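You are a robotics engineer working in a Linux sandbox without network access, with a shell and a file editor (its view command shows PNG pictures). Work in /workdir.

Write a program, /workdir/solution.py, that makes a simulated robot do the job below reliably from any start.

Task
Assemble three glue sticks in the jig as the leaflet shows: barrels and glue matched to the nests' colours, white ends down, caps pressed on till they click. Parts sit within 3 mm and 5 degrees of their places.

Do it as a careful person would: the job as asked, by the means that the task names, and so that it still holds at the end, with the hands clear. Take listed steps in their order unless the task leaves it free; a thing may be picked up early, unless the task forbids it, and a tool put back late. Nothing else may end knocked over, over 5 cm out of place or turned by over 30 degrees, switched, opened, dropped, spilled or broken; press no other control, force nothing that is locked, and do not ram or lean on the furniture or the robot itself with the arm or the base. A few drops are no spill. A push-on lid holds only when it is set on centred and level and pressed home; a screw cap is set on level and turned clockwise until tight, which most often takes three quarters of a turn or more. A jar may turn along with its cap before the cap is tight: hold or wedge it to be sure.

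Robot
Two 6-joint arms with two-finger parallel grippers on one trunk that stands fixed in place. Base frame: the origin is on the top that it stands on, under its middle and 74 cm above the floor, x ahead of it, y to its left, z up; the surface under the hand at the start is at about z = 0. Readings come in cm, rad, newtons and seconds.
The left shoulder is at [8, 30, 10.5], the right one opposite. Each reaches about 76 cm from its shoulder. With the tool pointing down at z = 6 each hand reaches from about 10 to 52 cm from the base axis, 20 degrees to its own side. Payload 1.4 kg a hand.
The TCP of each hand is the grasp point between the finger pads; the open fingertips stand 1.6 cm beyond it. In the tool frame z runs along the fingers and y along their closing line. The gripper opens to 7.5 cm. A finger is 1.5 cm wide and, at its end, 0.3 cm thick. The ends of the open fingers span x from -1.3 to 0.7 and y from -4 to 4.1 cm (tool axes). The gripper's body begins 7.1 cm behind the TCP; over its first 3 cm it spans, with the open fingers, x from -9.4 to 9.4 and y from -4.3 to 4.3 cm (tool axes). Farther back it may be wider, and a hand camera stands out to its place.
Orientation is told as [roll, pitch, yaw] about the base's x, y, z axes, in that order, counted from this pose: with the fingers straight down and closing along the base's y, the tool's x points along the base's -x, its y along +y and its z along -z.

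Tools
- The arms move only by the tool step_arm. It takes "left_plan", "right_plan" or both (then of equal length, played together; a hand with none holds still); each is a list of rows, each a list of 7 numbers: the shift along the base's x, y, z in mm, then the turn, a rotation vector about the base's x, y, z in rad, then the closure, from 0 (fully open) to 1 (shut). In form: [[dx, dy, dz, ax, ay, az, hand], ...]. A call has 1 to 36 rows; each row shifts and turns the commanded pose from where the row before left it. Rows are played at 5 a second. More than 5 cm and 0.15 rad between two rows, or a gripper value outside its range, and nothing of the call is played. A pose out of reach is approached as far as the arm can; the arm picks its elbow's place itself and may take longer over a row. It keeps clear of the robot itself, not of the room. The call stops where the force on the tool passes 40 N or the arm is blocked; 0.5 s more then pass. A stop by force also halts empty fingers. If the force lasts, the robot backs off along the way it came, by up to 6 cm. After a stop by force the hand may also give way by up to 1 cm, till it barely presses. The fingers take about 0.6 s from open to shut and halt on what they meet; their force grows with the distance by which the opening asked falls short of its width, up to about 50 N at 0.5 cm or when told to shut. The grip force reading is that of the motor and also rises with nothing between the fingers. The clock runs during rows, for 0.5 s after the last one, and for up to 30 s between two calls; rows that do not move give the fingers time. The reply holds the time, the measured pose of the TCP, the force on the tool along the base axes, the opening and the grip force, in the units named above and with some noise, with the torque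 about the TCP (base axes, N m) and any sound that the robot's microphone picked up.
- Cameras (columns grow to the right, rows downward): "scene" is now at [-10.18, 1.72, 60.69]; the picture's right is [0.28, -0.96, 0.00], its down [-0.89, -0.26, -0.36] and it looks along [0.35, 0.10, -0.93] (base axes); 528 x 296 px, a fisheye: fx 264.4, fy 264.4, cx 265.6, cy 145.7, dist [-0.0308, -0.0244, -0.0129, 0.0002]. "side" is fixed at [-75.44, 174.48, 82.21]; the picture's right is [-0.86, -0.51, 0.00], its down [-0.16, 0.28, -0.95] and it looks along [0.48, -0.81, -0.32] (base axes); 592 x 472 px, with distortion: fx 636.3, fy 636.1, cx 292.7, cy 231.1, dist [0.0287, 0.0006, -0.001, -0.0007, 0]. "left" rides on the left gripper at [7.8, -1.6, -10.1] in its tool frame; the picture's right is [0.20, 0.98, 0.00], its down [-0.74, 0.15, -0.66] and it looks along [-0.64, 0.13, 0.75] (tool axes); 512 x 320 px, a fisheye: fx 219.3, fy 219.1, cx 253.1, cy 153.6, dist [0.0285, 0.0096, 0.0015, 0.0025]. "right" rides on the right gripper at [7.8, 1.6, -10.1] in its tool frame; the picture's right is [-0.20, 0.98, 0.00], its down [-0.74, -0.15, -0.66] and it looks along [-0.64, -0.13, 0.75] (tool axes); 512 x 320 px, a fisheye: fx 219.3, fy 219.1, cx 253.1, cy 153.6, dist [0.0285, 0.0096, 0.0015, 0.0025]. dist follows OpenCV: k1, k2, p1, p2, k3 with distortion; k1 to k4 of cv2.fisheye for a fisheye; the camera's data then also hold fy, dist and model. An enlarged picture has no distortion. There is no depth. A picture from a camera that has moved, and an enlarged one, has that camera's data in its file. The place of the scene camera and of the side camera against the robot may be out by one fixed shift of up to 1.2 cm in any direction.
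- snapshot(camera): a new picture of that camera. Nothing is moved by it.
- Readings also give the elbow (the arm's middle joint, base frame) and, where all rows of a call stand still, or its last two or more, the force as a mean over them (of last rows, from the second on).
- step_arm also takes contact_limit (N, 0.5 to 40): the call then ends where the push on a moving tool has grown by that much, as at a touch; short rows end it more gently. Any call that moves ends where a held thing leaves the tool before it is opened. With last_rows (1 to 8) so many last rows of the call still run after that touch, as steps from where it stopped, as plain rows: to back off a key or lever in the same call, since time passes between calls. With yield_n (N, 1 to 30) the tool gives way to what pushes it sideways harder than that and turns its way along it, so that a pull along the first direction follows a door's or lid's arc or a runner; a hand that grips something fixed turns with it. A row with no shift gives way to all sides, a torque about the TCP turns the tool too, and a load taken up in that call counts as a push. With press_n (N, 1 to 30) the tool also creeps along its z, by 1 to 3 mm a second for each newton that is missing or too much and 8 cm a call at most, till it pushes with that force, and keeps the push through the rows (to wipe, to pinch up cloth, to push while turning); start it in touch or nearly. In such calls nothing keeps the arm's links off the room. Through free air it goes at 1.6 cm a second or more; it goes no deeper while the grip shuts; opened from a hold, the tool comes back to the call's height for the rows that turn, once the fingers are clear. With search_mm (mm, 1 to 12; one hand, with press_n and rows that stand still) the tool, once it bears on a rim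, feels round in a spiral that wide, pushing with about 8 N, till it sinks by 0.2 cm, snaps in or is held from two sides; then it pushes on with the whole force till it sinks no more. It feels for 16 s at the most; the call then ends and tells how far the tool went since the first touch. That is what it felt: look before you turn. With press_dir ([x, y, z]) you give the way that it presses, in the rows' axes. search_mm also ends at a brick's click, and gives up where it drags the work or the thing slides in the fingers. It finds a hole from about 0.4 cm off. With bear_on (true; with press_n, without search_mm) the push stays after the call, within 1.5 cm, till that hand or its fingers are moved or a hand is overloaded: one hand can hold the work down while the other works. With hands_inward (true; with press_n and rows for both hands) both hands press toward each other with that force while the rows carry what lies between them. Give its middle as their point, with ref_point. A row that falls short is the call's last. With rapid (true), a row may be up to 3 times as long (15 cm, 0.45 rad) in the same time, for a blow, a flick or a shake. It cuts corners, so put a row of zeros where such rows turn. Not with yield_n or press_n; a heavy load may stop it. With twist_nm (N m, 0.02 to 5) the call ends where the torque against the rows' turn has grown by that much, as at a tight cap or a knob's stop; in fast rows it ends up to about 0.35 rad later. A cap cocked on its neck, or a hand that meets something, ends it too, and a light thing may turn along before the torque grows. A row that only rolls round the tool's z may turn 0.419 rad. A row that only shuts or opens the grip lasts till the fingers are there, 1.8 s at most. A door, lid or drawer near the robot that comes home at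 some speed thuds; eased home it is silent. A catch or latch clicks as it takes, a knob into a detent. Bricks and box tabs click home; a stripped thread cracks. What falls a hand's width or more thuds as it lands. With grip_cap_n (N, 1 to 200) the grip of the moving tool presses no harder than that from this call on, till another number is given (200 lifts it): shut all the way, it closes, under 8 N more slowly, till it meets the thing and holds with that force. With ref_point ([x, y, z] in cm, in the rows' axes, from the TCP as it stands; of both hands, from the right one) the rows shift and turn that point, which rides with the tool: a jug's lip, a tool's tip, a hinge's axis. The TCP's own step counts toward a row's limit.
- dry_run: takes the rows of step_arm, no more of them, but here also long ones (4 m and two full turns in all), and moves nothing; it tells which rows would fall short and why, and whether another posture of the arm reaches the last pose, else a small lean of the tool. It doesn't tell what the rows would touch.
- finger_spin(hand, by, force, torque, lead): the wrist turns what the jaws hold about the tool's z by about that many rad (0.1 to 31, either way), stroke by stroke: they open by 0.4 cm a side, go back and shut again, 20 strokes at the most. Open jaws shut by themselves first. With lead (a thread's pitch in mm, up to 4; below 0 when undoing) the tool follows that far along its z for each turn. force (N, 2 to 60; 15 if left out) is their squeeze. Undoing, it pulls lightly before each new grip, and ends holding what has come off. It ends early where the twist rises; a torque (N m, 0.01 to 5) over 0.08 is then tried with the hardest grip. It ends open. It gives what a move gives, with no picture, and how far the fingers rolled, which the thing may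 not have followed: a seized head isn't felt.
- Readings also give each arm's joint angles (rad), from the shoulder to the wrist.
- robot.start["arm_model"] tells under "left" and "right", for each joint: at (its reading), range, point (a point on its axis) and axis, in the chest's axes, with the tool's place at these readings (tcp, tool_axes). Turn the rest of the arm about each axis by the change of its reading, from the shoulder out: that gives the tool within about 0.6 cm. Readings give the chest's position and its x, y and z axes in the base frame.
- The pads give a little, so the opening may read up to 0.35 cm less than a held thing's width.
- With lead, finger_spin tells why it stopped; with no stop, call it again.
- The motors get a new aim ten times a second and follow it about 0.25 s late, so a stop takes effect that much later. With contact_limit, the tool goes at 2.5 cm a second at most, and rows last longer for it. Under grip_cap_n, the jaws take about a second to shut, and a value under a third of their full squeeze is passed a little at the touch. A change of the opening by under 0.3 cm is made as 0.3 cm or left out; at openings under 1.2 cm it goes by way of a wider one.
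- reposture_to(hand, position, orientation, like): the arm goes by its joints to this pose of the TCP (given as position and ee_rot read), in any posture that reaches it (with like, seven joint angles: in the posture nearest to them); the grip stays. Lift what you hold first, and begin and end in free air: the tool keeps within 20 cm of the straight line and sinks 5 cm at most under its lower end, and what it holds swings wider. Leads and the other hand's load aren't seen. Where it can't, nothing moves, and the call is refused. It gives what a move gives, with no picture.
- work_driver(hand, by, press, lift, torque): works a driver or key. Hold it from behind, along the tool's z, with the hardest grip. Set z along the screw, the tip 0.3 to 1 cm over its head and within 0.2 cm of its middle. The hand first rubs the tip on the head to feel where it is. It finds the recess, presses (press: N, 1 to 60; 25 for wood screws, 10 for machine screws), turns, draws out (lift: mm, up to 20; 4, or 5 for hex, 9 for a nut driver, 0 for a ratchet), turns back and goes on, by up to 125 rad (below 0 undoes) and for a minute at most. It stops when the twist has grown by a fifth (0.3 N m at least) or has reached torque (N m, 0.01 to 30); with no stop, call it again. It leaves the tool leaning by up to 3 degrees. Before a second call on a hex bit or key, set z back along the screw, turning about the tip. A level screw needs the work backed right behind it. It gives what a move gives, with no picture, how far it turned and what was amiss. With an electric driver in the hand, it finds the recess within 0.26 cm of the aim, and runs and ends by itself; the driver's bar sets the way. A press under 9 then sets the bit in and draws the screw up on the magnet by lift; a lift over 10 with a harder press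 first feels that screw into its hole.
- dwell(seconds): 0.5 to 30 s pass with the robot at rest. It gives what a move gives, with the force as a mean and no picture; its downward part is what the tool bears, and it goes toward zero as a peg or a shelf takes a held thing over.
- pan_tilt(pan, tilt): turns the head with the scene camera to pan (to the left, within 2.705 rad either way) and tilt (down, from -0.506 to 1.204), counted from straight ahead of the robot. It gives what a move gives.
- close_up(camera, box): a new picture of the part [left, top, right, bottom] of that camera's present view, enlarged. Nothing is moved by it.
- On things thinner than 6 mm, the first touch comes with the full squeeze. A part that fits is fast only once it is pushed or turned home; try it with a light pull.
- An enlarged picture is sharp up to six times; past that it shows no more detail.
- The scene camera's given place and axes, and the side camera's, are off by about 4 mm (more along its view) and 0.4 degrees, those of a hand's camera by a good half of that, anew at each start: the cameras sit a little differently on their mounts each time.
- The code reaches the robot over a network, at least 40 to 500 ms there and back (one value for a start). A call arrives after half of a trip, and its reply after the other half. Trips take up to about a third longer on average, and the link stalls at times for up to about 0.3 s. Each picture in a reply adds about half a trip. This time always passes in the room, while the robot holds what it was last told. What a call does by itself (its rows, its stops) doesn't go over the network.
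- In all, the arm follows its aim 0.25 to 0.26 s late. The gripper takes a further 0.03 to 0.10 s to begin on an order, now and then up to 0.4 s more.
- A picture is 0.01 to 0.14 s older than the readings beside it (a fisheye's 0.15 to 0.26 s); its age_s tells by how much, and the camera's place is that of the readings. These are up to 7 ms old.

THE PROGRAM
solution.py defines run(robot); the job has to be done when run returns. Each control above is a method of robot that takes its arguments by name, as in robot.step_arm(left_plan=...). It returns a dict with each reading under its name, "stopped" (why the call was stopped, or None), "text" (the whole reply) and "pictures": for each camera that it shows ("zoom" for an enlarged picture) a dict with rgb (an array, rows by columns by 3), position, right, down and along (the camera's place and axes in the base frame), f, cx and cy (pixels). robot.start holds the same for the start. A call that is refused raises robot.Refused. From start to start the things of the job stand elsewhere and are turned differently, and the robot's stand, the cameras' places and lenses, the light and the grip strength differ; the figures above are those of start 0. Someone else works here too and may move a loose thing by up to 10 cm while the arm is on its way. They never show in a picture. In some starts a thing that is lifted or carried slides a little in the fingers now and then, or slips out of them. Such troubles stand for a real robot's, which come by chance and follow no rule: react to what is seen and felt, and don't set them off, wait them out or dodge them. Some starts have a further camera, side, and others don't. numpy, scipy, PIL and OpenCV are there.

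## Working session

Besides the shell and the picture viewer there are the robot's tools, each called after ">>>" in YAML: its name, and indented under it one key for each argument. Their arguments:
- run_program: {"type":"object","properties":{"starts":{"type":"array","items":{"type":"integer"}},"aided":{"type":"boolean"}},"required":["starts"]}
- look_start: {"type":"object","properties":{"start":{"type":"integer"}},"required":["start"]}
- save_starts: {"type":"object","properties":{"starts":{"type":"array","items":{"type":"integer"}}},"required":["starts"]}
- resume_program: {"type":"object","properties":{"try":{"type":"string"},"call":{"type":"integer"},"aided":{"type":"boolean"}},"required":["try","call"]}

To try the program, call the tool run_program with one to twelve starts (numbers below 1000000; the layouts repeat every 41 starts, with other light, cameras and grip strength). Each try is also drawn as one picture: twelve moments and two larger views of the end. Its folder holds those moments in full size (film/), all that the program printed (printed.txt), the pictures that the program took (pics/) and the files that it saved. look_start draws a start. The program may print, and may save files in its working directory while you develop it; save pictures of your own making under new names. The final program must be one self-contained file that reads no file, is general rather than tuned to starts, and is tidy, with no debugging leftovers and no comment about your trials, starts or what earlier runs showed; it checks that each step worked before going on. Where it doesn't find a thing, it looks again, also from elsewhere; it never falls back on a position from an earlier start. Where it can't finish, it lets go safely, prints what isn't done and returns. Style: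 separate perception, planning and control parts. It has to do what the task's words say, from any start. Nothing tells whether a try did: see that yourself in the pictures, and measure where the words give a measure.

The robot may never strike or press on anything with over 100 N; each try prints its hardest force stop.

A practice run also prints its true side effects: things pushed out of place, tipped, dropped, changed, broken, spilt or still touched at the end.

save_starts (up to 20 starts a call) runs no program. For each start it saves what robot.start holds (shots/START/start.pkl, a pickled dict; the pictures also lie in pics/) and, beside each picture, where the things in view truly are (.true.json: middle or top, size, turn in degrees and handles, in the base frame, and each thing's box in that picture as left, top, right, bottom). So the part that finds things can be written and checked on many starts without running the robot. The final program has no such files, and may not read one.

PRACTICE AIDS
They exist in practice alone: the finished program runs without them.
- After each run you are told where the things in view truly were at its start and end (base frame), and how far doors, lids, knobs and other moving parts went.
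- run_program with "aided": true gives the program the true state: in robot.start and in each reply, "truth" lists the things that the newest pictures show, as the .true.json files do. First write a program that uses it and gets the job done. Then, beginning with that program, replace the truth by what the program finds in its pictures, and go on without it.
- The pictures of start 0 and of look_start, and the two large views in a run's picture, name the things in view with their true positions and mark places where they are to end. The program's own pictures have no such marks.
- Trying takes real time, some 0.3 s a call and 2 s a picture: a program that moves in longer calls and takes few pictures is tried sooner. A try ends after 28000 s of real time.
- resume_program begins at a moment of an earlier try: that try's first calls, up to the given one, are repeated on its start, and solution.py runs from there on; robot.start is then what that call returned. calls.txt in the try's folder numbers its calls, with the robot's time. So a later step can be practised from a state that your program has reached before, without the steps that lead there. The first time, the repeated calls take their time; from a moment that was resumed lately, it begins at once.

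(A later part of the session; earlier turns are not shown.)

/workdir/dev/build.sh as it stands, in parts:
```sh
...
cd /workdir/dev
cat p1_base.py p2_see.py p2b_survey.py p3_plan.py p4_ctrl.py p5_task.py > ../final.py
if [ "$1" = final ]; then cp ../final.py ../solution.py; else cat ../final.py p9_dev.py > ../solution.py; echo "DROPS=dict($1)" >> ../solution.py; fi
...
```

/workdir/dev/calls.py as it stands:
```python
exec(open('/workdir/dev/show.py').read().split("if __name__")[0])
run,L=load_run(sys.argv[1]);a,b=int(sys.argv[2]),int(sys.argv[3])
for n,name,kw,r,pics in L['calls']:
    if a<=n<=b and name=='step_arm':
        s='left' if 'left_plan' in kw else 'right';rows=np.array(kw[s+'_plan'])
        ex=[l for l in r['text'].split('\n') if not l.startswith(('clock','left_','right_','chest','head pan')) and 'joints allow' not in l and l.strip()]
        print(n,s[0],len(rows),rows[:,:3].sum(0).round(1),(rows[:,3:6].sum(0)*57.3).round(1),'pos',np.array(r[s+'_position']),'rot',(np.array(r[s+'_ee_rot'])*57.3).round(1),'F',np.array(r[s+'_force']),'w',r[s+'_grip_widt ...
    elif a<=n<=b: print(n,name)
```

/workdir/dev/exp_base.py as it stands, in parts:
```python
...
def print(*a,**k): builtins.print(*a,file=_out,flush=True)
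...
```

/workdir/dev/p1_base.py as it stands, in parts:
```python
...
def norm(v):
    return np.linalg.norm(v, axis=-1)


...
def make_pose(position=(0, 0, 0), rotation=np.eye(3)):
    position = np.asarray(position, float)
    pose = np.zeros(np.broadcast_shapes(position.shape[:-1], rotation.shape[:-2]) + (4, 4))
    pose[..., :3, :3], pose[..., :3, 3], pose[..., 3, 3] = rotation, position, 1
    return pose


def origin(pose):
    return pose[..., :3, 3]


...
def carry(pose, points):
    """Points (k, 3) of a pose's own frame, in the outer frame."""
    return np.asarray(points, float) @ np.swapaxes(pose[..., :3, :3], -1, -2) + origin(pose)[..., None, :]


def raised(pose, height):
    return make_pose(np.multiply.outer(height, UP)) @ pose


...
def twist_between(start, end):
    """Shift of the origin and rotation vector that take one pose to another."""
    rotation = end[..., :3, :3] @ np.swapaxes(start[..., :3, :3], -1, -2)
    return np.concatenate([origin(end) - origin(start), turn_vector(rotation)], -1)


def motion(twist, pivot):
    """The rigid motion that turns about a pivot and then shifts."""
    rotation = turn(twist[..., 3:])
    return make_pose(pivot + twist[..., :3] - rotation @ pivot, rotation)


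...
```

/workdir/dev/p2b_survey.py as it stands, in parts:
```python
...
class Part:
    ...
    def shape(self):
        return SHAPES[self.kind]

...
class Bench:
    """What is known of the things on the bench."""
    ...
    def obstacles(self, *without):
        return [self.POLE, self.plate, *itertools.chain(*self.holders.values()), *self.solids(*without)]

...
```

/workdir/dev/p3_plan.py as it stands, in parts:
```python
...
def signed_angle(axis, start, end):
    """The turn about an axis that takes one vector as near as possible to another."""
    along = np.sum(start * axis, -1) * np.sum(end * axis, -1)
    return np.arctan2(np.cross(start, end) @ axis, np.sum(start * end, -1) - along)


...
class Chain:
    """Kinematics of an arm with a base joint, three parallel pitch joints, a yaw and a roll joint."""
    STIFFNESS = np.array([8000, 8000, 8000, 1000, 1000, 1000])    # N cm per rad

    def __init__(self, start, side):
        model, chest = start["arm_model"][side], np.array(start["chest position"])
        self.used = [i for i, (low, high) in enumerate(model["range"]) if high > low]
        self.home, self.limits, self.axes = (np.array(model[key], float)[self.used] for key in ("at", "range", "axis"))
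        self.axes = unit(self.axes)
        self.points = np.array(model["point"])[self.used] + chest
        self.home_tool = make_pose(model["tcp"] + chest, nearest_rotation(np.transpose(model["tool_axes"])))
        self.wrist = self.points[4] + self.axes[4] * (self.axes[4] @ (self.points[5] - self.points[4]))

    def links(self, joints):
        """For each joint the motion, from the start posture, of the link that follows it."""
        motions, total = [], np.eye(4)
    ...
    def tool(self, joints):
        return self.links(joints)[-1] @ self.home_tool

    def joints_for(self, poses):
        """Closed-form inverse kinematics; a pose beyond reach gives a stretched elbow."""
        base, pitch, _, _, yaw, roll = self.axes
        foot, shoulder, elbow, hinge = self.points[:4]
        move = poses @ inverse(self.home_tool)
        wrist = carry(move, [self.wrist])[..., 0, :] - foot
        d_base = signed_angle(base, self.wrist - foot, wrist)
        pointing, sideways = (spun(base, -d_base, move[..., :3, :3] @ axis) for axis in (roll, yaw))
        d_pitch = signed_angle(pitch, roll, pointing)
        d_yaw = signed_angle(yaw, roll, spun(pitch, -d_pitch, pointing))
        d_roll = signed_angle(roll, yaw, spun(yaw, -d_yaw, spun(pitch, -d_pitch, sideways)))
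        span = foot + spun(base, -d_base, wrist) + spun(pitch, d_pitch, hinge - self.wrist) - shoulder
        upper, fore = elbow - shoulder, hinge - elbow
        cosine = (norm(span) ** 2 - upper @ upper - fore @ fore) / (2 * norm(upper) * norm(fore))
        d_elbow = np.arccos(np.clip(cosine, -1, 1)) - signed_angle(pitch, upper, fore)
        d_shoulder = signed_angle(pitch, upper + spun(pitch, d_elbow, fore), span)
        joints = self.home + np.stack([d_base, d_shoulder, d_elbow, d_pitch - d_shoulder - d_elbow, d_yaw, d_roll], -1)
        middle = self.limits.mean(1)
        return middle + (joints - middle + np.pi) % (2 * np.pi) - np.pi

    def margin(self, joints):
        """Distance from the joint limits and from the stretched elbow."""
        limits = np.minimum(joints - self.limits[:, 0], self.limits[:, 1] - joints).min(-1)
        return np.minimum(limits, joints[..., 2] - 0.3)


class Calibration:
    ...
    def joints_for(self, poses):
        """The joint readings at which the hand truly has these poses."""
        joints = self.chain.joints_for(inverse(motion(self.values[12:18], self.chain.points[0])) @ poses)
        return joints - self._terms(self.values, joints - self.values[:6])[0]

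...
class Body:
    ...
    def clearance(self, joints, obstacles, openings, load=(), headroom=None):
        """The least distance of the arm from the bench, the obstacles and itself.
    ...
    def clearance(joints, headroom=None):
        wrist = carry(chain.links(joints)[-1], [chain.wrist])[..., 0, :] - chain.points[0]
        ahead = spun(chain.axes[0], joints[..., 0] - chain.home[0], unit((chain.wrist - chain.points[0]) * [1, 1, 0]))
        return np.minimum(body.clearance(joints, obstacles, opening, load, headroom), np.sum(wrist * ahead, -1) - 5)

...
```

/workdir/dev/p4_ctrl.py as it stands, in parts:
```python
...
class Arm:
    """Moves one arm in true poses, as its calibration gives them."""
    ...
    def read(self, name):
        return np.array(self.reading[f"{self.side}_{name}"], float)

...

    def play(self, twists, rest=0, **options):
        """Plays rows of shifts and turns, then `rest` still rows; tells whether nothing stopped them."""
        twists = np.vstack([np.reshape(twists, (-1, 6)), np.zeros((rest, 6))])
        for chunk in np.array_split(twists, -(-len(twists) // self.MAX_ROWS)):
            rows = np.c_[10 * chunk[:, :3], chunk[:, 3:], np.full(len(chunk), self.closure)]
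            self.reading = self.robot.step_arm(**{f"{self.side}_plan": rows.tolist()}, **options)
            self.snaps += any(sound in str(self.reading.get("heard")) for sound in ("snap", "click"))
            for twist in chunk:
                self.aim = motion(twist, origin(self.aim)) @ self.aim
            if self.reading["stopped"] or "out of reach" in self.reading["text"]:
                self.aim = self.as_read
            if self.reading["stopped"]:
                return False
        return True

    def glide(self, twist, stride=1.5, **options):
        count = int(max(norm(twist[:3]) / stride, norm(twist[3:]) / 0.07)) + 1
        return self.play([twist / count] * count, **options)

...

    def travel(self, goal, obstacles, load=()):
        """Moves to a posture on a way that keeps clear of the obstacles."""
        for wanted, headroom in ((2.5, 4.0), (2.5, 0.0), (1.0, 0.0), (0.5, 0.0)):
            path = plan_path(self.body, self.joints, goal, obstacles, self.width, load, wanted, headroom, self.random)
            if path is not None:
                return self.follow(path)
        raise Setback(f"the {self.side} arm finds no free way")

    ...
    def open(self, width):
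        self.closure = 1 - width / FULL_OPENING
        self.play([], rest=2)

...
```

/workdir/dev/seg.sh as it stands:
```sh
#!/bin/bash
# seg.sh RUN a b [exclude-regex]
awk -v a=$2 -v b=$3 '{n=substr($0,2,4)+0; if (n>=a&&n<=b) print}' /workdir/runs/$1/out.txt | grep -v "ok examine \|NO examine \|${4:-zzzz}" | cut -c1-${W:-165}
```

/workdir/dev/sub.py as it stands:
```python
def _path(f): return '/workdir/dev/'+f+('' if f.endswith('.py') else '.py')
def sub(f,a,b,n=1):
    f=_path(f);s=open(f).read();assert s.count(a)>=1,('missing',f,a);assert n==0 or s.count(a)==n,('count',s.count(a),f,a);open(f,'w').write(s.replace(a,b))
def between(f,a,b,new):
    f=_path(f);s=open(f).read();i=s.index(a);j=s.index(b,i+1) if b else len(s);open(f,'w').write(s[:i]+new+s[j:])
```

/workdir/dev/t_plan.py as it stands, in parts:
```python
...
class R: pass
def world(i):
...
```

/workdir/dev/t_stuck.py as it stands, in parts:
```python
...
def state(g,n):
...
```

```bash
cd /workdir; cat > dev/joints.py <<'EOF'
import pickle,sys,numpy as np
np.set_printoptions(precision=2,suppress=True,linewidth=200)
L=pickle.load(open(f'/workdir/runs/{sys.argv[1]}/log.pkl','rb'));a,b=int(sys.argv[2]),int(sys.argv[3])
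for n,name,kw,r,pics in L['calls']:
    if a<=n<=b and name=='step_arm':
        s='left' if 'left_plan' in kw else 'right';J=np.array(r[s+'_joint angles'])[[0,1,3,4,5,6]]
        print(n,s[0],len(kw[s+'_plan']),J,np.array(r[s+'_position']),'F',np.array(r[s+'_force']).round(),str(r['stopped'])[:70])
EOF
python3 dev/joints.py 024_start125 318 345; echo;  python3 dev/joints.py 024_start128 92 130
```

```text
319 r 3 [ 1.39 -0.05  2.45  0.91  2.1  -1.21] [ 20.76 -15.48   3.71] F [-0. -0.  2.] None
320 r 1 [ 1.4  -0.02  2.48  0.85  2.1  -1.21] [ 20.7  -15.55   2.62] F [-1. -2.  1.] None
321 r 1 [ 1.39 -0.02  2.48  0.84  2.1  -1.22] [ 20.77 -15.66   2.44] F [-0.  1.  0.] None
322 r 5 [ 1.39 -0.02  2.48  0.84  2.1  -1.22] [ 20.85 -15.74   2.38] F [ 0. -0.  0.] None
323 r 4 [ 1.39 -0.12  2.36  1.08  2.1  -1.21] [ 20.86 -15.76   7.12] F [ 0.  1. -1.] None
325 r 24 [ 0.68 -0.79  2.37  0.39  1.62 -0.04] [ 28.6  -13.13  21.4 ] F [ 1. -1.  2.] dropped on purpose
326 r 4 [ 0.68 -0.72  2.15  0.54  1.63 -0.04] [ 28.79 -12.99  26.26] F [-1. -2. -4.] None
327 l 14 [-0.    0.12  0.02  1.57  1.56 -0.  ] [31.96 29.97 54.15] F [-0. -0. -0.] None
328 r 12 [-0.01 -0.62  1.54  0.42  1.56  0.  ] [ 32.73 -30.05  53.03] F [-0. -2.  3.] None
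331 l 14 [-0.    0.11  0.05  1.57  1.56 -0.  ] [31.91 29.97 53.77] F [-0. -0. -1.] stopped in row 4 (left hand): the arm was blocked; the commanded pose 
332 l 14 [ 0.    0.12  0.04  1.42  1.57 -0.01] [32.97 29.92 57.23] F [ 0.  1. -2.] None
335 l 14 [ 0.    0.1   0.07  1.33  1.57 -0.  ] [33.25 29.97 59.03] F [-0. -0. -1.] None
336 r 2 [-0.01 -0.62  1.54  0.42  1.55  0.  ] [ 32.87 -30.11  52.91] F [ 0. -1.  0.] None
337 r 15 [ 0.26 -0.7   2.31  1.13  1.96  0.68] [ 22.4  -29.46  12.62] F [ 1. -1.  0.] None
339 r 1 [ 0.25 -0.7   2.31  1.14  1.96  0.67] [ 22.14 -29.92  12.46] F [-0.  0.  1.] None
341 r 4 [ 0.22 -0.72  2.51  0.97  1.95  0.65] [ 21.82 -30.24   7.49] F [0. 2. 2.] None
342 r 1 [ 0.23 -0.71  2.54  0.93  1.96  0.66] [ 22.04 -30.03   6.55] F [ 0. -1.  1.] None
343 r 5 [ 0.24 -0.7   2.54  0.93  1.96  0.67] [ 22.1  -30.04   6.46] F [ 1. -1.  2.] None
344 r 4 [ 0.23 -0.71  2.33  1.13  1.95  0.65] [ 21.96 -30.15  11.94] F [-0. -0. -2.] None

92 l 2 [ 0.97  1.03  0.7   1.02  1.37 -0.57] [ 36.54 -16.26   2.03] F [-5.  4.  1.] None
93 l 1 [ 0.97  1.04  0.68  1.03  1.37 -0.57] [ 36.62 -16.4    2.17] F [ 4. -7.  1.] None
94 l 2 [ 0.97  1.04  0.68  1.03  1.38 -0.57] [ 36.78 -16.49   2.1 ] F [ 0. -1.  1.] None
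95 l 3 [ 0.97  1.15  0.33  1.29  1.37 -0.57] [ 36.71 -16.06   6.07] F [-3.  4. -0.] None
96 l 24 [ 0.04  0.14  0.06  1.46  1.6  -0.01] [34.44 29.36 55.09] F [ 0. -1.  8.] None
98 l 14 [-0.02  0.1   0.06  1.46  1.58  0.01] [32.42 30.44 56.14] F [-1. -0.  7.] None
99 l 2 [-0.02  0.1   0.06  1.46  1.58  0.01] [32.43 30.43 56.15] F [-1. -1.  8.] None
100 l 28 [ 1.24  1.31  0.13  1.5   1.56 -1.22] [ 27.13 -20.37   2.9 ] F [ 3. -8.  8.] stopped in row 28 (left hand): the force on the tool passed its limit 
101 l 4 [ 1.25  1.28  0.18  1.48  1.56 -1.22] [ 27.06 -20.24   2.99] F [-1.  1.  0.] None
102 l 26 [ 0.01  0.15  0.06  1.47  1.55 -0.03] [34.5  29.64 54.82] F [ 1. -1.  6.] None
104 l 14 [0.   0.11 0.06 1.45 1.57 0.  ] [33.07 30.   56.33] F [-0. -1.  7.] None
105 l 2 [0.   0.11 0.06 1.45 1.57 0.  ] [33.07 30.   56.33] F [ 1. -1.  7.] None
106 l 28 [ 1.15  1.29  0.15  1.48  1.4  -1.15] [ 29.37 -19.19   2.64] F [0. 1. 1.] stopped in row 27 (left hand): the force on the tool passed its limit 
107 l 4 [ 1.15  1.28  0.18  1.49  1.4  -1.15] [ 29.18 -18.74   2.44] F [-1.  1. -1.] None
108 l 27 [ 0.04  0.14  0.06  1.45  1.61 -0.01] [34.17 29.58 55.58] F [ 0. -0.  7.] None
110 l 14 [ 0.04  0.14  0.06  1.45  1.61 -0.01] [34.17 29.58 55.58] F [ 1. -1.  7.] None
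111 r 2 [-0.03 -0.62  1.57  0.38  1.55  0.01] [ 33.4  -30.44  52.44] F [ 0.  0. -0.] None
112 r 23 [0.08 0.14 2.02 0.92 1.13 1.68] [ 36.38 -16.51   7.4 ] F [-1.  1.  0.] None
114 r 1 [0.11 0.17 2.01 0.92 1.13 1.71] [ 36.05 -15.5    6.88] F [-1.  0. -1.] None
115 r 1 [0.11 0.18 2.   0.92 1.13 1.71] [ 36.38 -15.51   7.07] F [-4. -0. -1.] None
117 r 3 [0.11 0.25 2.07 0.78 1.12 1.7 ] [ 36.57 -15.5    3.47] F [-1. -0. -0.] None
118 r 1 [0.11 0.27 2.1  0.73 1.12 1.7 ] [ 36.36 -15.54   2.11] F [0. 1. 1.] None
119 r 5 [0.11 0.27 2.11 0.72 1.12 1.7 ] [ 36.36 -15.5    1.99] F [ 0. -0.  0.] None
120 r 4 [0.1  0.18 2.   0.92 1.12 1.69] [ 36.3  -15.75   6.96] F [ 0.  0. -1.] None
122 r 24 [ 0.87 -0.34  2.48 -0.11  1.41 -0.06] [27.67 -0.47 12.61] F [-1. -1. -1.] None
127 r 2 [ 0.88 -0.28  2.52 -0.22  1.42 -0.06] [27.73  0.09 10.88] F [ 0. -0.  0.] None
128 r 1 [ 0.88 -0.27  2.53 -0.23  1.42 -0.06] [27.87  0.15 10.69] F [-1. -1.  1.] None
129 r 1 [ 0.88 -0.28  2.53 -0.23  1.42 -0.06] [27.81  0.04 10.55] F [1. 1. 0.] None
130 r 1 [ 0.88 -0.28  2.53 -0.23  1.42 -0.06] [27.78  0.08 10.63] F [ 0.  0. -2.] None
```

```bash
cd /workdir; python3 dev/joints.py 024_start125 296 313; cat > /tmp/t.py <<'EOF'
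exec(open('/workdir/dev/t_plan.py').read().split("if __name__")[0])
np.set_printoptions(precision=3)
job,b,_=world(0);c=job.arms['left'].chain;f,s,e,h=c.points[:4]
print('straight at',c.home[2]-signed_angle(c.axes[1],e-s,h-e),norm(e-s),norm(h-e),c.limits[2],c.used,c.axes[1:4])
EOF
python3 /tmp/t.py; python3 - <<'EOF'
import pickle,glob,numpy as np
for r in sorted(glob.glob('/workdir/runs/02[1-4]_*')):
    L=pickle.load(open(r+'/log.pkl','rb'))
    v=[(c[3][s+'_joint angles'][3],c[0],s[0]) for c in L['calls'] if c[1]=='step_arm' for s in('left','right')]
    print(r[-12:],min(v),end=' | ')
EOF
```

```text
296 r 1 [ 0.85 -0.06  1.7   0.96  1.58 -0.06] [28.61 -4.78 18.22] F [-1. -2. -3.] None
297 r 1 [ 0.85 -0.06  1.7   0.96  1.58 -0.06] [28.71 -4.79 18.29] F [-1. -1. -2.] None
299 r 1 [ 0.85 -0.08  1.74  0.92  1.58 -0.06] [28.59 -4.84 17.96] F [ 2.  3. -0.] None
300 r 1 [ 0.85 -0.08  1.76  0.91  1.58 -0.05] [28.6  -4.82 17.51] F [1. 2. 2.] None
301 r 1 [ 0.85 -0.08  1.78  0.89  1.58 -0.05] [28.65 -4.79 17.1 ] F [0. 1. 0.] None
302 r 2 [ 0.85 -0.09  1.81  0.85  1.58 -0.05] [28.68 -4.79 16.33] F [1. 1. 1.] None
303 r 2 [ 0.85 -0.1   1.85  0.82  1.58 -0.05] [28.6  -4.75 15.57] F [2. 1. 1.] None
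304 r 2 [ 0.85 -0.1   1.88  0.79  1.58 -0.05] [28.58 -4.87 14.79] F [1. 0. 0.] None
305 r 1 [ 0.85 -0.1   1.89  0.79  1.58 -0.05] [28.43 -4.94 14.69] F [2. 0. 0.] None
306 r 2 [ 0.85 -0.1   1.89  0.8   1.58 -0.05] [28.42 -4.98 14.67] F [-0. -1. -0.] None
307 r 4 [ 0.85 -0.08  1.65  1.01  1.58 -0.06] [28.45 -5.06 20.22] F [-1. -2. -3.] None
309 l 14 [-0.    0.12  0.02  1.57  1.56 -0.  ] [31.93 29.98 54.12] F [ 0. -0. -1.] None
310 r 15 [ 0.03 -0.62  1.55  0.4   1.6  -0.01] [ 33.25 -29.77  52.55] F [0. 0. 1.] None
311 l 14 [-0.    0.12  0.02  1.57  1.56 -0.  ] [31.94 29.98 54.13] F [ 0. -1. -0.] None
313 l 14 [-0.    0.12  0.02  1.57  1.56 -0.  ] [31.94 29.98 54.13] F [ 0. -0. -1.] None
straight at 0.24023998054777262 26.398895810241765 25.220590794031768 [0.035 3.054] [0, 1, 3, 4, 5, 6] [[0.007 1.    0.   ]
 [0.007 1.    0.   ]
 [0.007 1.    0.   ]]
/021_start10 (0.695, 257, 'l') | /021_start23 (0.571, 161, 'l') | s/021_start3 (0.346, 679, 'r') | 022_start100 (0.548, 348, 'l') | 022_start101 (0.508, 403, 'l') | 022_start103 (0.876, 11, 'l') | 022_start104 (0.471, 386, 'r') | 022_start107 (0.581, 424, 'l') | 022_start108 (0.75, 389, 'l') | 022_start109 (0.398, 477, 'r') | 022_start110 (0.794, 156, 'l') | 022_start112 (0.538, 353, 'l') | 022_start114 (0.536, 447, 'l') | 023_start123 (0.677, 691, 'r') | 023_start124 (0.885, 15, 'l') | 023_start125 (1.054, 311, 'r') | 023_start127 (0.707, 232, 'r') | 023_start129 (0.635, 670, 'r') | 023_start130 (0.703, 567, 'r') | 023_start134 (0.298, 561, 'r') | 023_start136 (0.379, 541, 'l') | 024_start123 (0.593, 504, 'r') | 024_start124 (0.902, 15, 'l') | 024_start125 (0.012, 260, 'l') | 024_start126 (0.349, 574, 'l') | 024_start128 (0.063, 96, 'l') | 024_start129 (0.653, 570, 'r') | 024_start130 (0.703, 553, 'r') | 024_start131 (0.796,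 347, 'l') | 
```

```bash
cd /workdir; cat > /tmp/e.py <<'EOF'
exec(open('/workdir/dev/sub.py').read())
sub('p3_plan.py','''    # N cm per rad
''','''    # N cm per rad
    LEAST_BEND = 0.15    # of the elbow: once straight, it may come back on the wrong side
''')
sub('p3_plan.py','''(self.points[5] - self.points[4]))

    def links''','''(self.points[5] - self.points[4]))
        self.straight = self.home[2] - signed_angle(self.axes[1], *np.diff(self.points[1:4], axis=0))

    def links''')
sub('p3_plan.py','''        d_elbow = np.arccos(np.clip(cosine, -1, 1)) - signed_angle(pitch, upper, fore)
''','''        d_elbow = self.straight + np.arccos(np.clip(cosine, -1, 1)) - self.home[2]
''')
sub('p3_plan.py','''        return np.minimum(limits, joints[..., 2] - 0.3)
''','''        return np.minimum(limits, joints[..., 2] - self.straight - self.LEAST_BEND)

    def bent(self, joints, least):
        """The posture with the elbow bent by at least so much, and the hand drawn straight back for it."""
        more = np.maximum(self.straight + least - joints[..., 2:3], 0)
        return joints + more * [0, -0.5, 1, -0.5, 0, 0]

    def within_reach(self, poses):
        """The poses, drawn back towards the shoulder where they would straighten the elbow."""
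        joints = self.joints_for(poses)
        too_far = joints[..., 2, None] < self.straight + self.LEAST_BEND
        places = np.where(too_far, origin(self.tool(self.bent(joints, self.LEAST_BEND))), origin(poses))
        return make_pose(places, poses[..., :3, :3])
''')
between('p4_ctrl.py','    def play(self','    def glide(self','''    def play(self, twists, rest=0, **options):
        """Plays rows of shifts and turns, then `rest` still rows; tells whether nothing stopped them."""
        aims = [self.aim]
        for twist in [*twists, *np.zeros((rest, 6))]:
            aims.append(motion(twist, origin(aims[-1])) @ aims[-1])
        aims = self.chain.within_reach(np.array(aims[1:]))
        for chunk in np.array_split(aims, -(-len(aims) // self.MAX_ROWS)):
            steps = twist_between(np.array([self.aim, *chunk[:-1]]), chunk)
            rows = np.c_[10 * steps[:, :3], steps[:, 3:], np.full(len(steps), self.closure)].round(6)
            self.reading = self.robot.step_arm(**{f"{self.side}_plan": rows.tolist()}, **options)
            self.snaps += any(sound in str(self.reading.get("heard")) for sound in ("snap", "click"))
            fell_short = self.reading["stopped"] or "out of reach" in self.reading["text"]
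            self.aim = self.as_read if fell_short else chunk[-1]
            if self.reading["stopped"]:
                return False
        return True

''')
sub('p4_ctrl.py','''        """Moves to a posture on a way that keeps clear of the obstacles."""
''','''        """Moves to a posture on a way that keeps clear of the obstacles."""
        if self.joints[2] < self.chain.straight + 0.05:
            self.bend_elbow()
''')
sub('p4_ctrl.py','''    def travel(self, goal''','''    def bend_elbow(self):
        """Brings the elbow back to its usual side, which rows of hand poses cannot do."""
        like = self.read("joint angles")
        like[self.chain.used] = self.chain.bent(self.joints, 0.5)
        self.reading = self.robot.reposture_to(
            hand=self.side, position=origin(self.chain.tool(like[self.chain.used])).tolist(),
            orientation=self.read("ee_rot").tolist(), like=like.tolist())
        self.aim = self.as_read

    def travel(self, goal''')
EOF
python3 /tmp/e.py; cat > /tmp/t.py <<'EOF'
exec(open('/workdir/dev/t_plan.py').read().split("if __name__")[0])
np.set_printoptions(precision=3)
job,b,_=world(0);c=job.arms['left'].chain;print(c.straight)
J=np.array([0.97,1.15,0.24,1.29,1.37,-0.57]);P=c.tool(J);print(origin(P),origin(c.tool(c.bent(J,0.15))),origin(c.tool(c.bent(J,0.5))),twist_between(P,c.tool(c.bent(J,0.5)))[3:])
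Q=np.array([raised(P,h) for h in (-4,-1,0,2,5)]);print(origin(c.within_reach(Q)),c.joints_for(c.within_reach(Q))[:,2])
L=pickle.load(open('/workdir/runs/024_start128/log.pkl','rb'));r=R();r.start=L['start']
for p in r.start['pictures'].values(): p['rgb']=np.full(p['rgb'].shape[:2]+(3,),128,'u1')
a=Arm(r,'left')
for n in (60,92,94,95,96):
    a.reading=[x for x in L['calls'] if x[0]==n][0][3];print(n,a.joints,a.chain.joints_for(a.as_read),twist_between(a.as_read,a.chain.tool(a.joints)))
EOF
python3 /tmp/t.py
W=220 dev/seg.sh 024_start123 76 88; python3 dev/calls.py 024_start123 80 86 | cut -c1-200; W=220 dev/seg.sh 024_start123 150 165
```

```text
0.24023998054777262
[ 37.173 -17.231   8.337] [ 37.078 -17.092   8.358] [ 36.278 -15.924   7.947] [0. 0. 0.]
[[ 37.173 -17.231   4.337]
 [ 37.173 -17.231   7.337]
 [ 37.079 -17.093   8.354]
 [ 36.647 -16.462   9.978]
 [ 35.971 -15.476  12.26 ]] [0.724 0.49  0.39  0.39  0.39 ]
[  76   130]   ok seen_in_seat barrel purple like 0.79 sup 0.89 n 116 d [-0.2  -0.01  0.06] 0.5deg centre [27.72  0.05  6.1 ] tilt 0.5 true [28.0, 0.0, 6.4] 0
[  77   135] place barrel purple
[  78   135] survey leaflet [45.3   1.8   3.82] spots 29 yellow barrel [28.8 22.8  2.6]; yellow core [ 18.8 -24.8   4.8]; purple core [ 18.  -30.8   4.6]; blue core [ 19.7 -18.9   4.7]; cap [ 37.8 -28.6   1.7]; cap [ 34.
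[  78   135] choose_transfer blue barrel [  6.54 -16.89   1.82] right cost 3.7 stage (array([ 15.85, -12.94,   1.65]), array([0., 1., 0.]), 0)
[  81   169]   ok sight barrel blue like 0.94 sup 0.82 n 188 d [-0.12  0.52 -0.08] 0.4deg centre [  6.42 -16.37   1.78] tilt 89.2 true [6.8, -17.2, 1.6] 90
[  83   171]     settle 2 calls, off mm [ 0.14 -1.41 -0.47] 0.2deg
[  84   171]   ok sight barrel blue like 0.94 sup 0.81 n 185 d [ 0.06 -0.02 -0.01] 0.2deg centre [  6.49 -16.37   1.77] tilt 89.2 true [6.8, -17.2, 1.6] 90
[  85   173]    >> step_arm stopped in row 2 (right hand): the force on the tool changed by as much as was asked (hand on the robot's body); the commanded pose now lies on the row's line, as far along as the tool got
[  86   174] take raised the fingers do not get hold of the blue barrel
[  86   174] PRINT Setback: the fingers do not get hold of the blue barrel
80 r 24 [-294.2  152.9 -439.2] [-90.   26.7 130.4] pos [  3.8  -14.37   8.61] rot [ -4.1 -15.1 156.2] F [-0.5  0.9  0.8] w 5.0 
81 close_up
82 r 1 [ 0.7  2.6 -2.7] [ 0. -0. -0.] pos [  3.92 -14.37   8.4 ] rot [ -4.  -14.9 156.4] F [-0.7 -0.3 -0.6] w 5.0 
83 r 1 [-0.5  2.6 -0.7] [ 0.  0. -0.] pos [  3.88 -14.25   8.28] rot [ -3.9 -14.8 156.5] F [ 0.2 -0.4 -0.3] w 5.0 
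84 close_up
85 r 3 [ -0.2   3.5 -37.4] [ 0.3 -0.1 -0.1] pos [  3.84 -14.28   8.01] rot [ -3.6 -14.9 156.3] F [-0.2 -0.2  0.4] w 5.0 stopped in row 2 (right hand): the force on the tool changed
86 r 1 [1.  1.7 3.1] [ 0.3 -0.3  0. ] pos [  3.94 -14.16   8.03] rot [ -3.8 -14.3 156.5] F [ 1.1 -0.2 -1.7] w 5.0 
[ 152   244]   ok seen_in_seat barrel yellow like 0.88 sup 0.95 n 123 d [-0.1   0.07  0.  ] 0.3deg centre [27.79  7.52  6.12] tilt 0.3 true [28.0, 7.5, 6.4] 0
[ 153   248] place barrel yellow
[ 154   248] survey leaflet [45.3   1.8   3.82] spots 29 yellow core [ 18.8 -24.8   4.8]; purple core [ 18.  -30.8   4.6]; blue core [ 19.7 -18.9   4.7]; cap [ 37.8 -28.6   1.7]; cap [ 34.7 -33.7   1.8]; cap [ 31.7 -38.9
[ 154   248] choose_transfer blue barrel [  6.55 -16.89   1.8 ] right cost 4.2 stage (array([ 15.85, -12.94,   1.65]), array([0., 1., 0.]), 0)
[ 157   284]   ok sight barrel blue like 0.94 sup 0.79 n 179 d [-0.14  0.52 -0.11] 0.5deg centre [  6.41 -16.37   1.74] tilt 89.2 true [6.8, -17.2, 1.6] 90
[ 159   286]     settle 2 calls, off mm [ 0.35 -1.38 -2.83] 0.7deg
[ 160   286]   ok sight barrel blue like 0.95 sup 0.80 n 182 d [ 0.04 -0.03  0.03] 0.0deg centre [  6.45 -16.4    1.76] tilt 89.2 true [6.8, -17.2, 1.6] 90
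[ 161   288]    >> step_arm stopped in row 2 (right hand): the force on the tool changed by as much as was asked (hand on the robot's body); the commanded pose now lies on the row's line, as far along as the tool got
[ 162   288] take raised the fingers do not get hold of the blue barrel
[ 162   288] PRINT Setback: the fingers do not get hold of the blue barrelTraceback (most recent call last):
  File "/tmp/t.py", line 10, in <module>
    a.reading=[x for x in L['calls'] if x[0]==n][0][3];print(n,a.joints,a.chain.joints_for(a.as_read),twist_between(a.as_read,a.chain.tool(a.joints)))
                                                               ^^^^^^^^
  File "<string>", line 1437, in joints
  File "<string>", line 1433, in read
KeyError: 'left_joint angles'
```

```bash
cd /workdir; cat > /tmp/t.py <<'EOF'
exec(open('/workdir/dev/t_stuck.py').read().rsplit("if __name__",1)[0])
np.set_printoptions(precision=2)
job,bench=state('024_start123',78)
L=pickle.load(open('/workdir/runs/024_start123/log.pkl','rb'));r=R();r.start=L['start']
for p in r.start['pictures'].values(): p['rgb']=np.full(p['rgb'].shape[:2]+(3,),128,'u1')
a=Arm(r,'right')
for c in L['calls']:
    if c[1]=='step_arm' and c[3]['stopped'] and 'body' in c[3]['stopped']:
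        a.reading=c[3];J=a.joints[None];print(c[0],a.joints,origin(a.as_read),'self',a.body.clearance(J,[],5),'pole',a.body.clearance(J,[Bench.POLE],5),twist_between(a.as_read,a.chain.tool(a.joints)),a.chain.joints_for(a.as_read)-a.joints,c[3]['right_force'])
        lk=a.calibration.links(a.joints);print('   hand',carry(a.as_read,a.body.hand[[0,2,6,8,-1],:3]).round(1).tolist(),'motor',carry(lk[3],a.body.limbs[2][1:3]).round(1).tolist())
EOF
python3 /tmp/t.py | cut -c1-250; grep -h "robot's body\|on the robot\|own " runs/02*/out.txt | grep -v "024_start123" | cut -c1-200 | sed 's/.*(\(hand\|arm\|[a-z ]*\) on/\1 on/' | cut -c1-40 | sort | uniq -c; grep -l "robot's body" runs/0*/out.txt
```

```text
85 [ 1.74 -0.55  2.38  1.11  1.39 -0.96] [  3.84 -14.28   8.01] self [2.82] pole [1.01] [ 0.   -0.03  0.01 -0.   -0.    0.  ] [-0.  0. -0. -0. -0. -0.] [-0.2, -0.2, 0.4]
   hand [[-0.1, -8.5, 17.7], [-3.6, -16.1, 17.2], [6.8, -11.5, 15.7], [3.3, -19.2, 15.2], [13.2, -21.1, 16.5]] motor [[3.4, -15.3, 25.2], [2.3, -9.0, 26.5]]
161 [ 1.76 -0.53  2.38  1.11  1.41 -0.95] [  3.88 -14.32   7.92] self [2.81] pole [0.68] [-0.   -0.05 -0.03 -0.   -0.    0.  ] [-0.  0. -0. -0. -0. -0.] [0.5, -0.1, 0.2]
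   hand [[-0.2, -8.4, 17.5], [-3.7, -16.1, 17.0], [6.8, -11.5, 15.6], [3.3, -19.1, 15.1], [13.1, -21.1, 16.6]] motor [[3.2, -15.1, 25.1], [2.0, -8.8, 26.3]]
179 [ 1.6  -0.4   2.33  1.19  1.31 -1.1 ] [  5.02 -14.71   7.24] self [2.82] pole [0.67] [ 0.   -0.05 -0.02 -0.   -0.    0.  ] [-0.  0. -0. -0. -0.  0.] [-0.2, -1.7, -0.3]
   hand [[1.6, -7.5, 16.2], [-1.9, -15.2, 17.0], [8.4, -10.8, 14.3], [4.9, -18.4, 15.1], [14.9, -20.2, 16.1]] motor [[5.5, -13.1, 24.3], [5.4, -6.6, 24.5]]
197 [ 1.59 -0.4   2.33  1.19  1.31 -1.11] [  5.1  -14.71   7.17] self [2.82] pole [0.72] [ 0.04 -0.03  0.02 -0.   -0.   -0.  ] [ 0.  0.  0. -0. -0.  0.] [-0.3, -0.1, 0.8]
   hand [[1.7, -7.5, 16.1], [-1.8, -15.1, 16.9], [8.5, -10.8, 14.2], [5.0, -18.4, 15.0], [14.9, -20.2, 16.1]] motor [[5.7, -13.1, 24.3], [5.5, -6.6, 24.4]]
214 [ 1.6  -0.39  2.33  1.19  1.31 -1.11] [  4.97 -14.88   7.15] self [2.74] pole [0.72] [ 0.02 -0.01 -0.   -0.   -0.    0.  ] [-0. -0.  0. -0. -0.  0.] [-0.2, -0.7, -0.6]
   hand [[1.5, -7.6, 16.0], [-1.9, -15.3, 16.9], [8.3, -10.9, 14.1], [4.9, -18.5, 15.0], [14.9, -20.2, 16.1]] motor [[5.5, -13.1, 24.2], [5.3, -6.5, 24.3]]
232 [ 1.57 -0.41  2.34  1.16  1.23 -1.13] [  4.23 -14.17   7.28] self [3.27] pole [0.37] [ 0.    0.01  0.01 -0.   -0.   -0.  ] [ 0. -0.  0. -0. -0. -0.] [-0.2, 0.3, 0.3]
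   hand [[1.5, -7.3, 16.7], [-1.9, -15.0, 17.5], [8.1, -10.6, 14.2], [4.7, -18.2, 15.0], [14.7, -19.9, 15.2]] motor [[6.0, -13.2, 24.4], [6.0, -6.6, 24.7]]
      1 [  42   106] lower barrel set down short
      1 [  44   106] lower barrel set down short
      1 [  44   108] set_down [ 24.03 -10.95   1
      1 [  44   110] lower barrel set down short
      1 [  46   108] set_down [23.9  14.91  1.65
      1 [  46   110] lower barrel set down short
      1 [  46   112] set_down [19.36 18.25  1.65
      1 [  47   120] lower barrel set down short
      1 [  48   112] set_down [23.9  14.91  1.65
      1 [  49   122] set_down [19.75 17.68  1.65
      1 [  51   154] lower barrel set down short
      1 [  53   157] set_down [23.05 20.28  1.65
      1 [  64   135] lower barrel set down short
      1 [  64   163] lower barrel set down short
      1 [  65   154] lower barrel set down short
      1 [  66   137] set_down [44.21 50.7   1.65
      1 [  66   166] set_down [23.88 24.65  1.65
      1 [  67   157] set_down [23.87 24.65  1.65
      1 [  67   170] lower barrel set down short
      1 [  69   172] set_down [ 20.25 -10.61   1
      1 [  83   205] lower barrel set down short
      1 [  85   208] set_down [28.66 18.95  1.65
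      1 [  89   221] lower barrel set down short
      1 [  91   223] set_down [40.24 29.4   1.65
      1 [  93   246] lower barrel set down short
      1 [  95   249] set_down [ 35.43 -10.17   1
      1 [  99   210] lower barrel set down short
      1 [ 100   230] lower barrel set down short
      1 [ 101   191] lower barrel set down short
      1 [ 101   212] set_down [15.72 14.28  0.  
      1 [ 102   233] set_down [ 8.47 11.19  1.65
      1 [ 103   193] set_down [28.96 -2.23  1.65
      1 [ 104   209] lower barrel set down short
      1 [ 106   212] set_down [ 32.84 -10.16   1
      1 [ 108   194] lower barrel set down short
      1 [ 110   197] set_down [ 16.45 -21.09   1
      1 [ 115   221] lower barrel set down short
      1 [ 117   223] set_down [19.94 19.59  1.65
      1 [ 124   238] lower barrel set down short
      1 [ 126   240] set_down [ 28.23 -12.74   1
      1 [ 127   275] lower barrel set down short
      1 [ 128   292] lower barrel set down short
      1 [ 129   257] lower barrel set down short
      1 [ 129   278] set_down [16.6  13.37  1.65
      1 [ 130   294] set_down [23.9  14.91  1.65
      1 [ 131   260] set_down [ 20.01 -12.46   1
      1 [ 136   292] lower barrel set down short
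      1 [ 138   295] set_down [20.19 13.18  1.65
      1 [ 139   270] lower barrel set down short
      1 [ 141   272] set_down [20.5  14.91  1.65
      1 [ 146   315]    >> step_arm left hand ou
      1 [ 147   316]    >> step_arm left hand ou
      1 [ 148   317]    >> step_arm left hand ou
      1 [ 149   318]    >> step_arm left hand ou
      1 [ 150   319]    >> step_arm left hand ou
      1 [ 152   275] lower barrel set down short
      1 [ 154   278] set_down [36.75 24.28  0.  
      1 [ 157   258] lower barrel set down short
      1 [ 159   260] set_down [23.31 26.27  1.65
      1 [ 169   382] lower barrel set down short
      1 [ 171   384] set_down [35.74 35.63  1.65
      1 [ 175   296] lower barrel set down short
      1 [ 177   298] set_down [ 15.85 -12.94   1
      1 [ 206   352] lower barrel set down short
      1 [ 206   380] lower barrel set down short
      1 [ 208   355] set_down [40.17 34.23  1.65
      1 [ 208   383] set_down [23.9  14.91  1.65
      1 [ 212   350] lower barrel set down short
      1 [ 214   353] set_down [ 16.12 -13.33   1
      1 [ 219   405] lower barrel set down short
      1 [ 221   408] set_down [28.5 24.1  0. ] [
      1 [ 221   451] lower core set down short 1
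      1 [ 223   454] set_down [15.98 -8.52  0.  
      1 [ 268   421] lower barrel set down short
      1 [ 270   424] set_down [ 15.73 -13.17   1
      1 [ 270   464] lower core set down short 1
      1 [ 272   466] set_down [ 40.32 -22.57   1
      1 [ 288   641] set_down raised the right a
      1 [ 305   477] lower core set down short 1
      1 [ 307   479] set_down [12.22 10.96  1.25
      1 [ 313   569] lower core set down short 2
      1 [ 315   572] set_down [ 28.54 -22.49   0
      1 [ 347   706] lower core set down short 1
      1 [ 349   708] set_down [35.02 41.13  1.25
      1 [ 352   626] lower core set down short 1
      1 [ 354   628] set_down [ 15.21 -21.73   1
      1 [ 355   612] set_down raised the left ar
      1 [ 356   615] lower core set down short 1
      1 [ 358   618] set_down [12.08  8.11  1.25
      1 [ 379   613] set_down raised the blue co
      1 [ 383   714] lower core set down short 0
      1 [ 385   536]    >> step_arm left hand ou
      1 [ 385   716] set_down [ 20.25 -15.81   0
      1 [ 386   537]    >> step_arm left hand ou
      1 [ 387   538]    >> step_arm left hand ou
      1 [ 388   539]    >> step_arm left hand ou
      1 [ 389   540]    >> step_arm left hand ou
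      1 [ 390   541]    >> step_arm left hand ou
      1 [ 391   542]    >> step_arm left hand ou
      1 [ 391   701] set_down raised the right a
      1 [ 392   543]    >> step_arm left hand ou
      1 [ 393   544]    >> step_arm left hand ou
      1 [ 394   544]    >> step_arm left hand ou
      1 [ 394   640] set_down [11.85 -4.58  2.96
      1 [ 395   545]    >> step_arm left hand ou
      1 [ 396   546]    >> step_arm left hand ou
      1 [ 397   547]    >> step_arm left hand ou
      1 [ 398   548]    >> step_arm left hand ou
      1 [ 399   549]    >> step_arm left hand ou
      1 [ 400   550]    >> step_arm left hand ou
      1 [ 401   551]    >> step_arm left hand ou
      1 [ 401   738] lower core set down short 1
      1 [ 402   552]    >> step_arm left hand ou
      1 [ 403   552]    >> step_arm left hand ou
      1 [ 403   741] set_down [ 23.3  -36.64   1
      1 [ 404   553]    >> step_arm left hand ou
      1 [ 405   554]    >> step_arm left hand ou
      1 [ 406   555]    >> step_arm left hand ou
      1 [ 409   560]    >> step_arm left hand ou
      1 [ 420   757] lower core set down short 1
      1 [ 422   759] set_down [ 40.32 -22.57   1
      1 [ 427   745] lower core set down short 1
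      1 [ 429   748] set_down [40.17 33.43  1.25
      1 [ 458   654] lower cap set down short 1.
      1 [ 460   657] set_down [ 20.51 -15.15   1
      1 [ 580   832] lower cap set down short 2.
      1 [ 582   834] set_down [ 43.58 -18.04  -0
      1 [ 623  1017] lower cap set down short 0.
      1 [ 625  1019] set_down [40.18 30.48  1.8 
      1 [ 694  1026]    >> step_arm left hand ou
      1 [ 695  1027]    >> step_arm left hand ou
      1 [ 696  1028]    >> step_arm left hand ou
      1 [ 697  1029]    >> step_arm left hand ou
      1 [ 698  1030]    >> step_arm left hand ou
      1 [ 699  1031]    >> step_arm left hand ou
      1 [ 700  1032]    >> step_arm left hand ou
      1 [ 701  1032]    >> step_arm left hand ou
      1 [ 702  1033]    >> step_arm left hand ou
      1 [ 703  1034]    >> step_arm left hand ou
      1 [ 704  1035]    >> step_arm left hand ou
      1 [ 705  1036]    >> step_arm left hand ou
      1 [ 706  1037]    >> step_arm left hand ou
      1 [ 707  1038]    >> step_arm left hand ou
      1 [ 708  1039]    >> step_arm left hand ou
      1 [ 709  1039]    >> step_arm left hand ou
      1 [ 710  1040]    >> step_arm left hand ou
      1 [ 711  1041]    >> step_arm left hand ou
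      1 [ 712  1042]    >> step_arm left hand ou
      1 [ 713  1043]    >> step_arm left hand ou
      1 [ 714  1044]    >> step_arm left hand ou
      1 [ 715  1045]    >> step_arm left hand ou
      1 [ 716  1046]    >> step_arm left hand ou
      1 [ 717  1047]    >> step_arm left hand ou
      1 [ 718  1048]    >> step_arm left hand ou
      1 [ 719  1048]    >> step_arm left hand ou
      1 [ 720  1049]    >> step_arm left hand ou
      1 [ 721  1050]    >> step_arm left hand ou
      1 [ 724  1055]    >> step_arm left hand ou
      1 [ 741  1382] set_down raised the cap can
     37 [ 745  1389] set_down raised the cap can
      1 [ 758  1402] lower cap set down short 3.
      1 [ 765  1011] lower cap set down short 1.
      1 [ 767  1014] set_down [ 44.09 -18.05  -0
      1 [ 869  1138] lower cap set down short 1.
      1 [ 871  1141] set_down [27.65 -9.76  0.  
      1 [ 965  1332] lower cap set down short 0.
      1 [ 967  1334] set_down [ 31.6  -27.22   1
      1 [1168  1563] lower cap set down short 1.
      1 [1170  1566] set_down [ 31.47 -29.76   1
      6 hand on the robot's body); the commanded
runs/016_start8/out.txt
runs/021_start3/out.txt
runs/023_start134/out.txt
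runs/024_start123/out.txt
```

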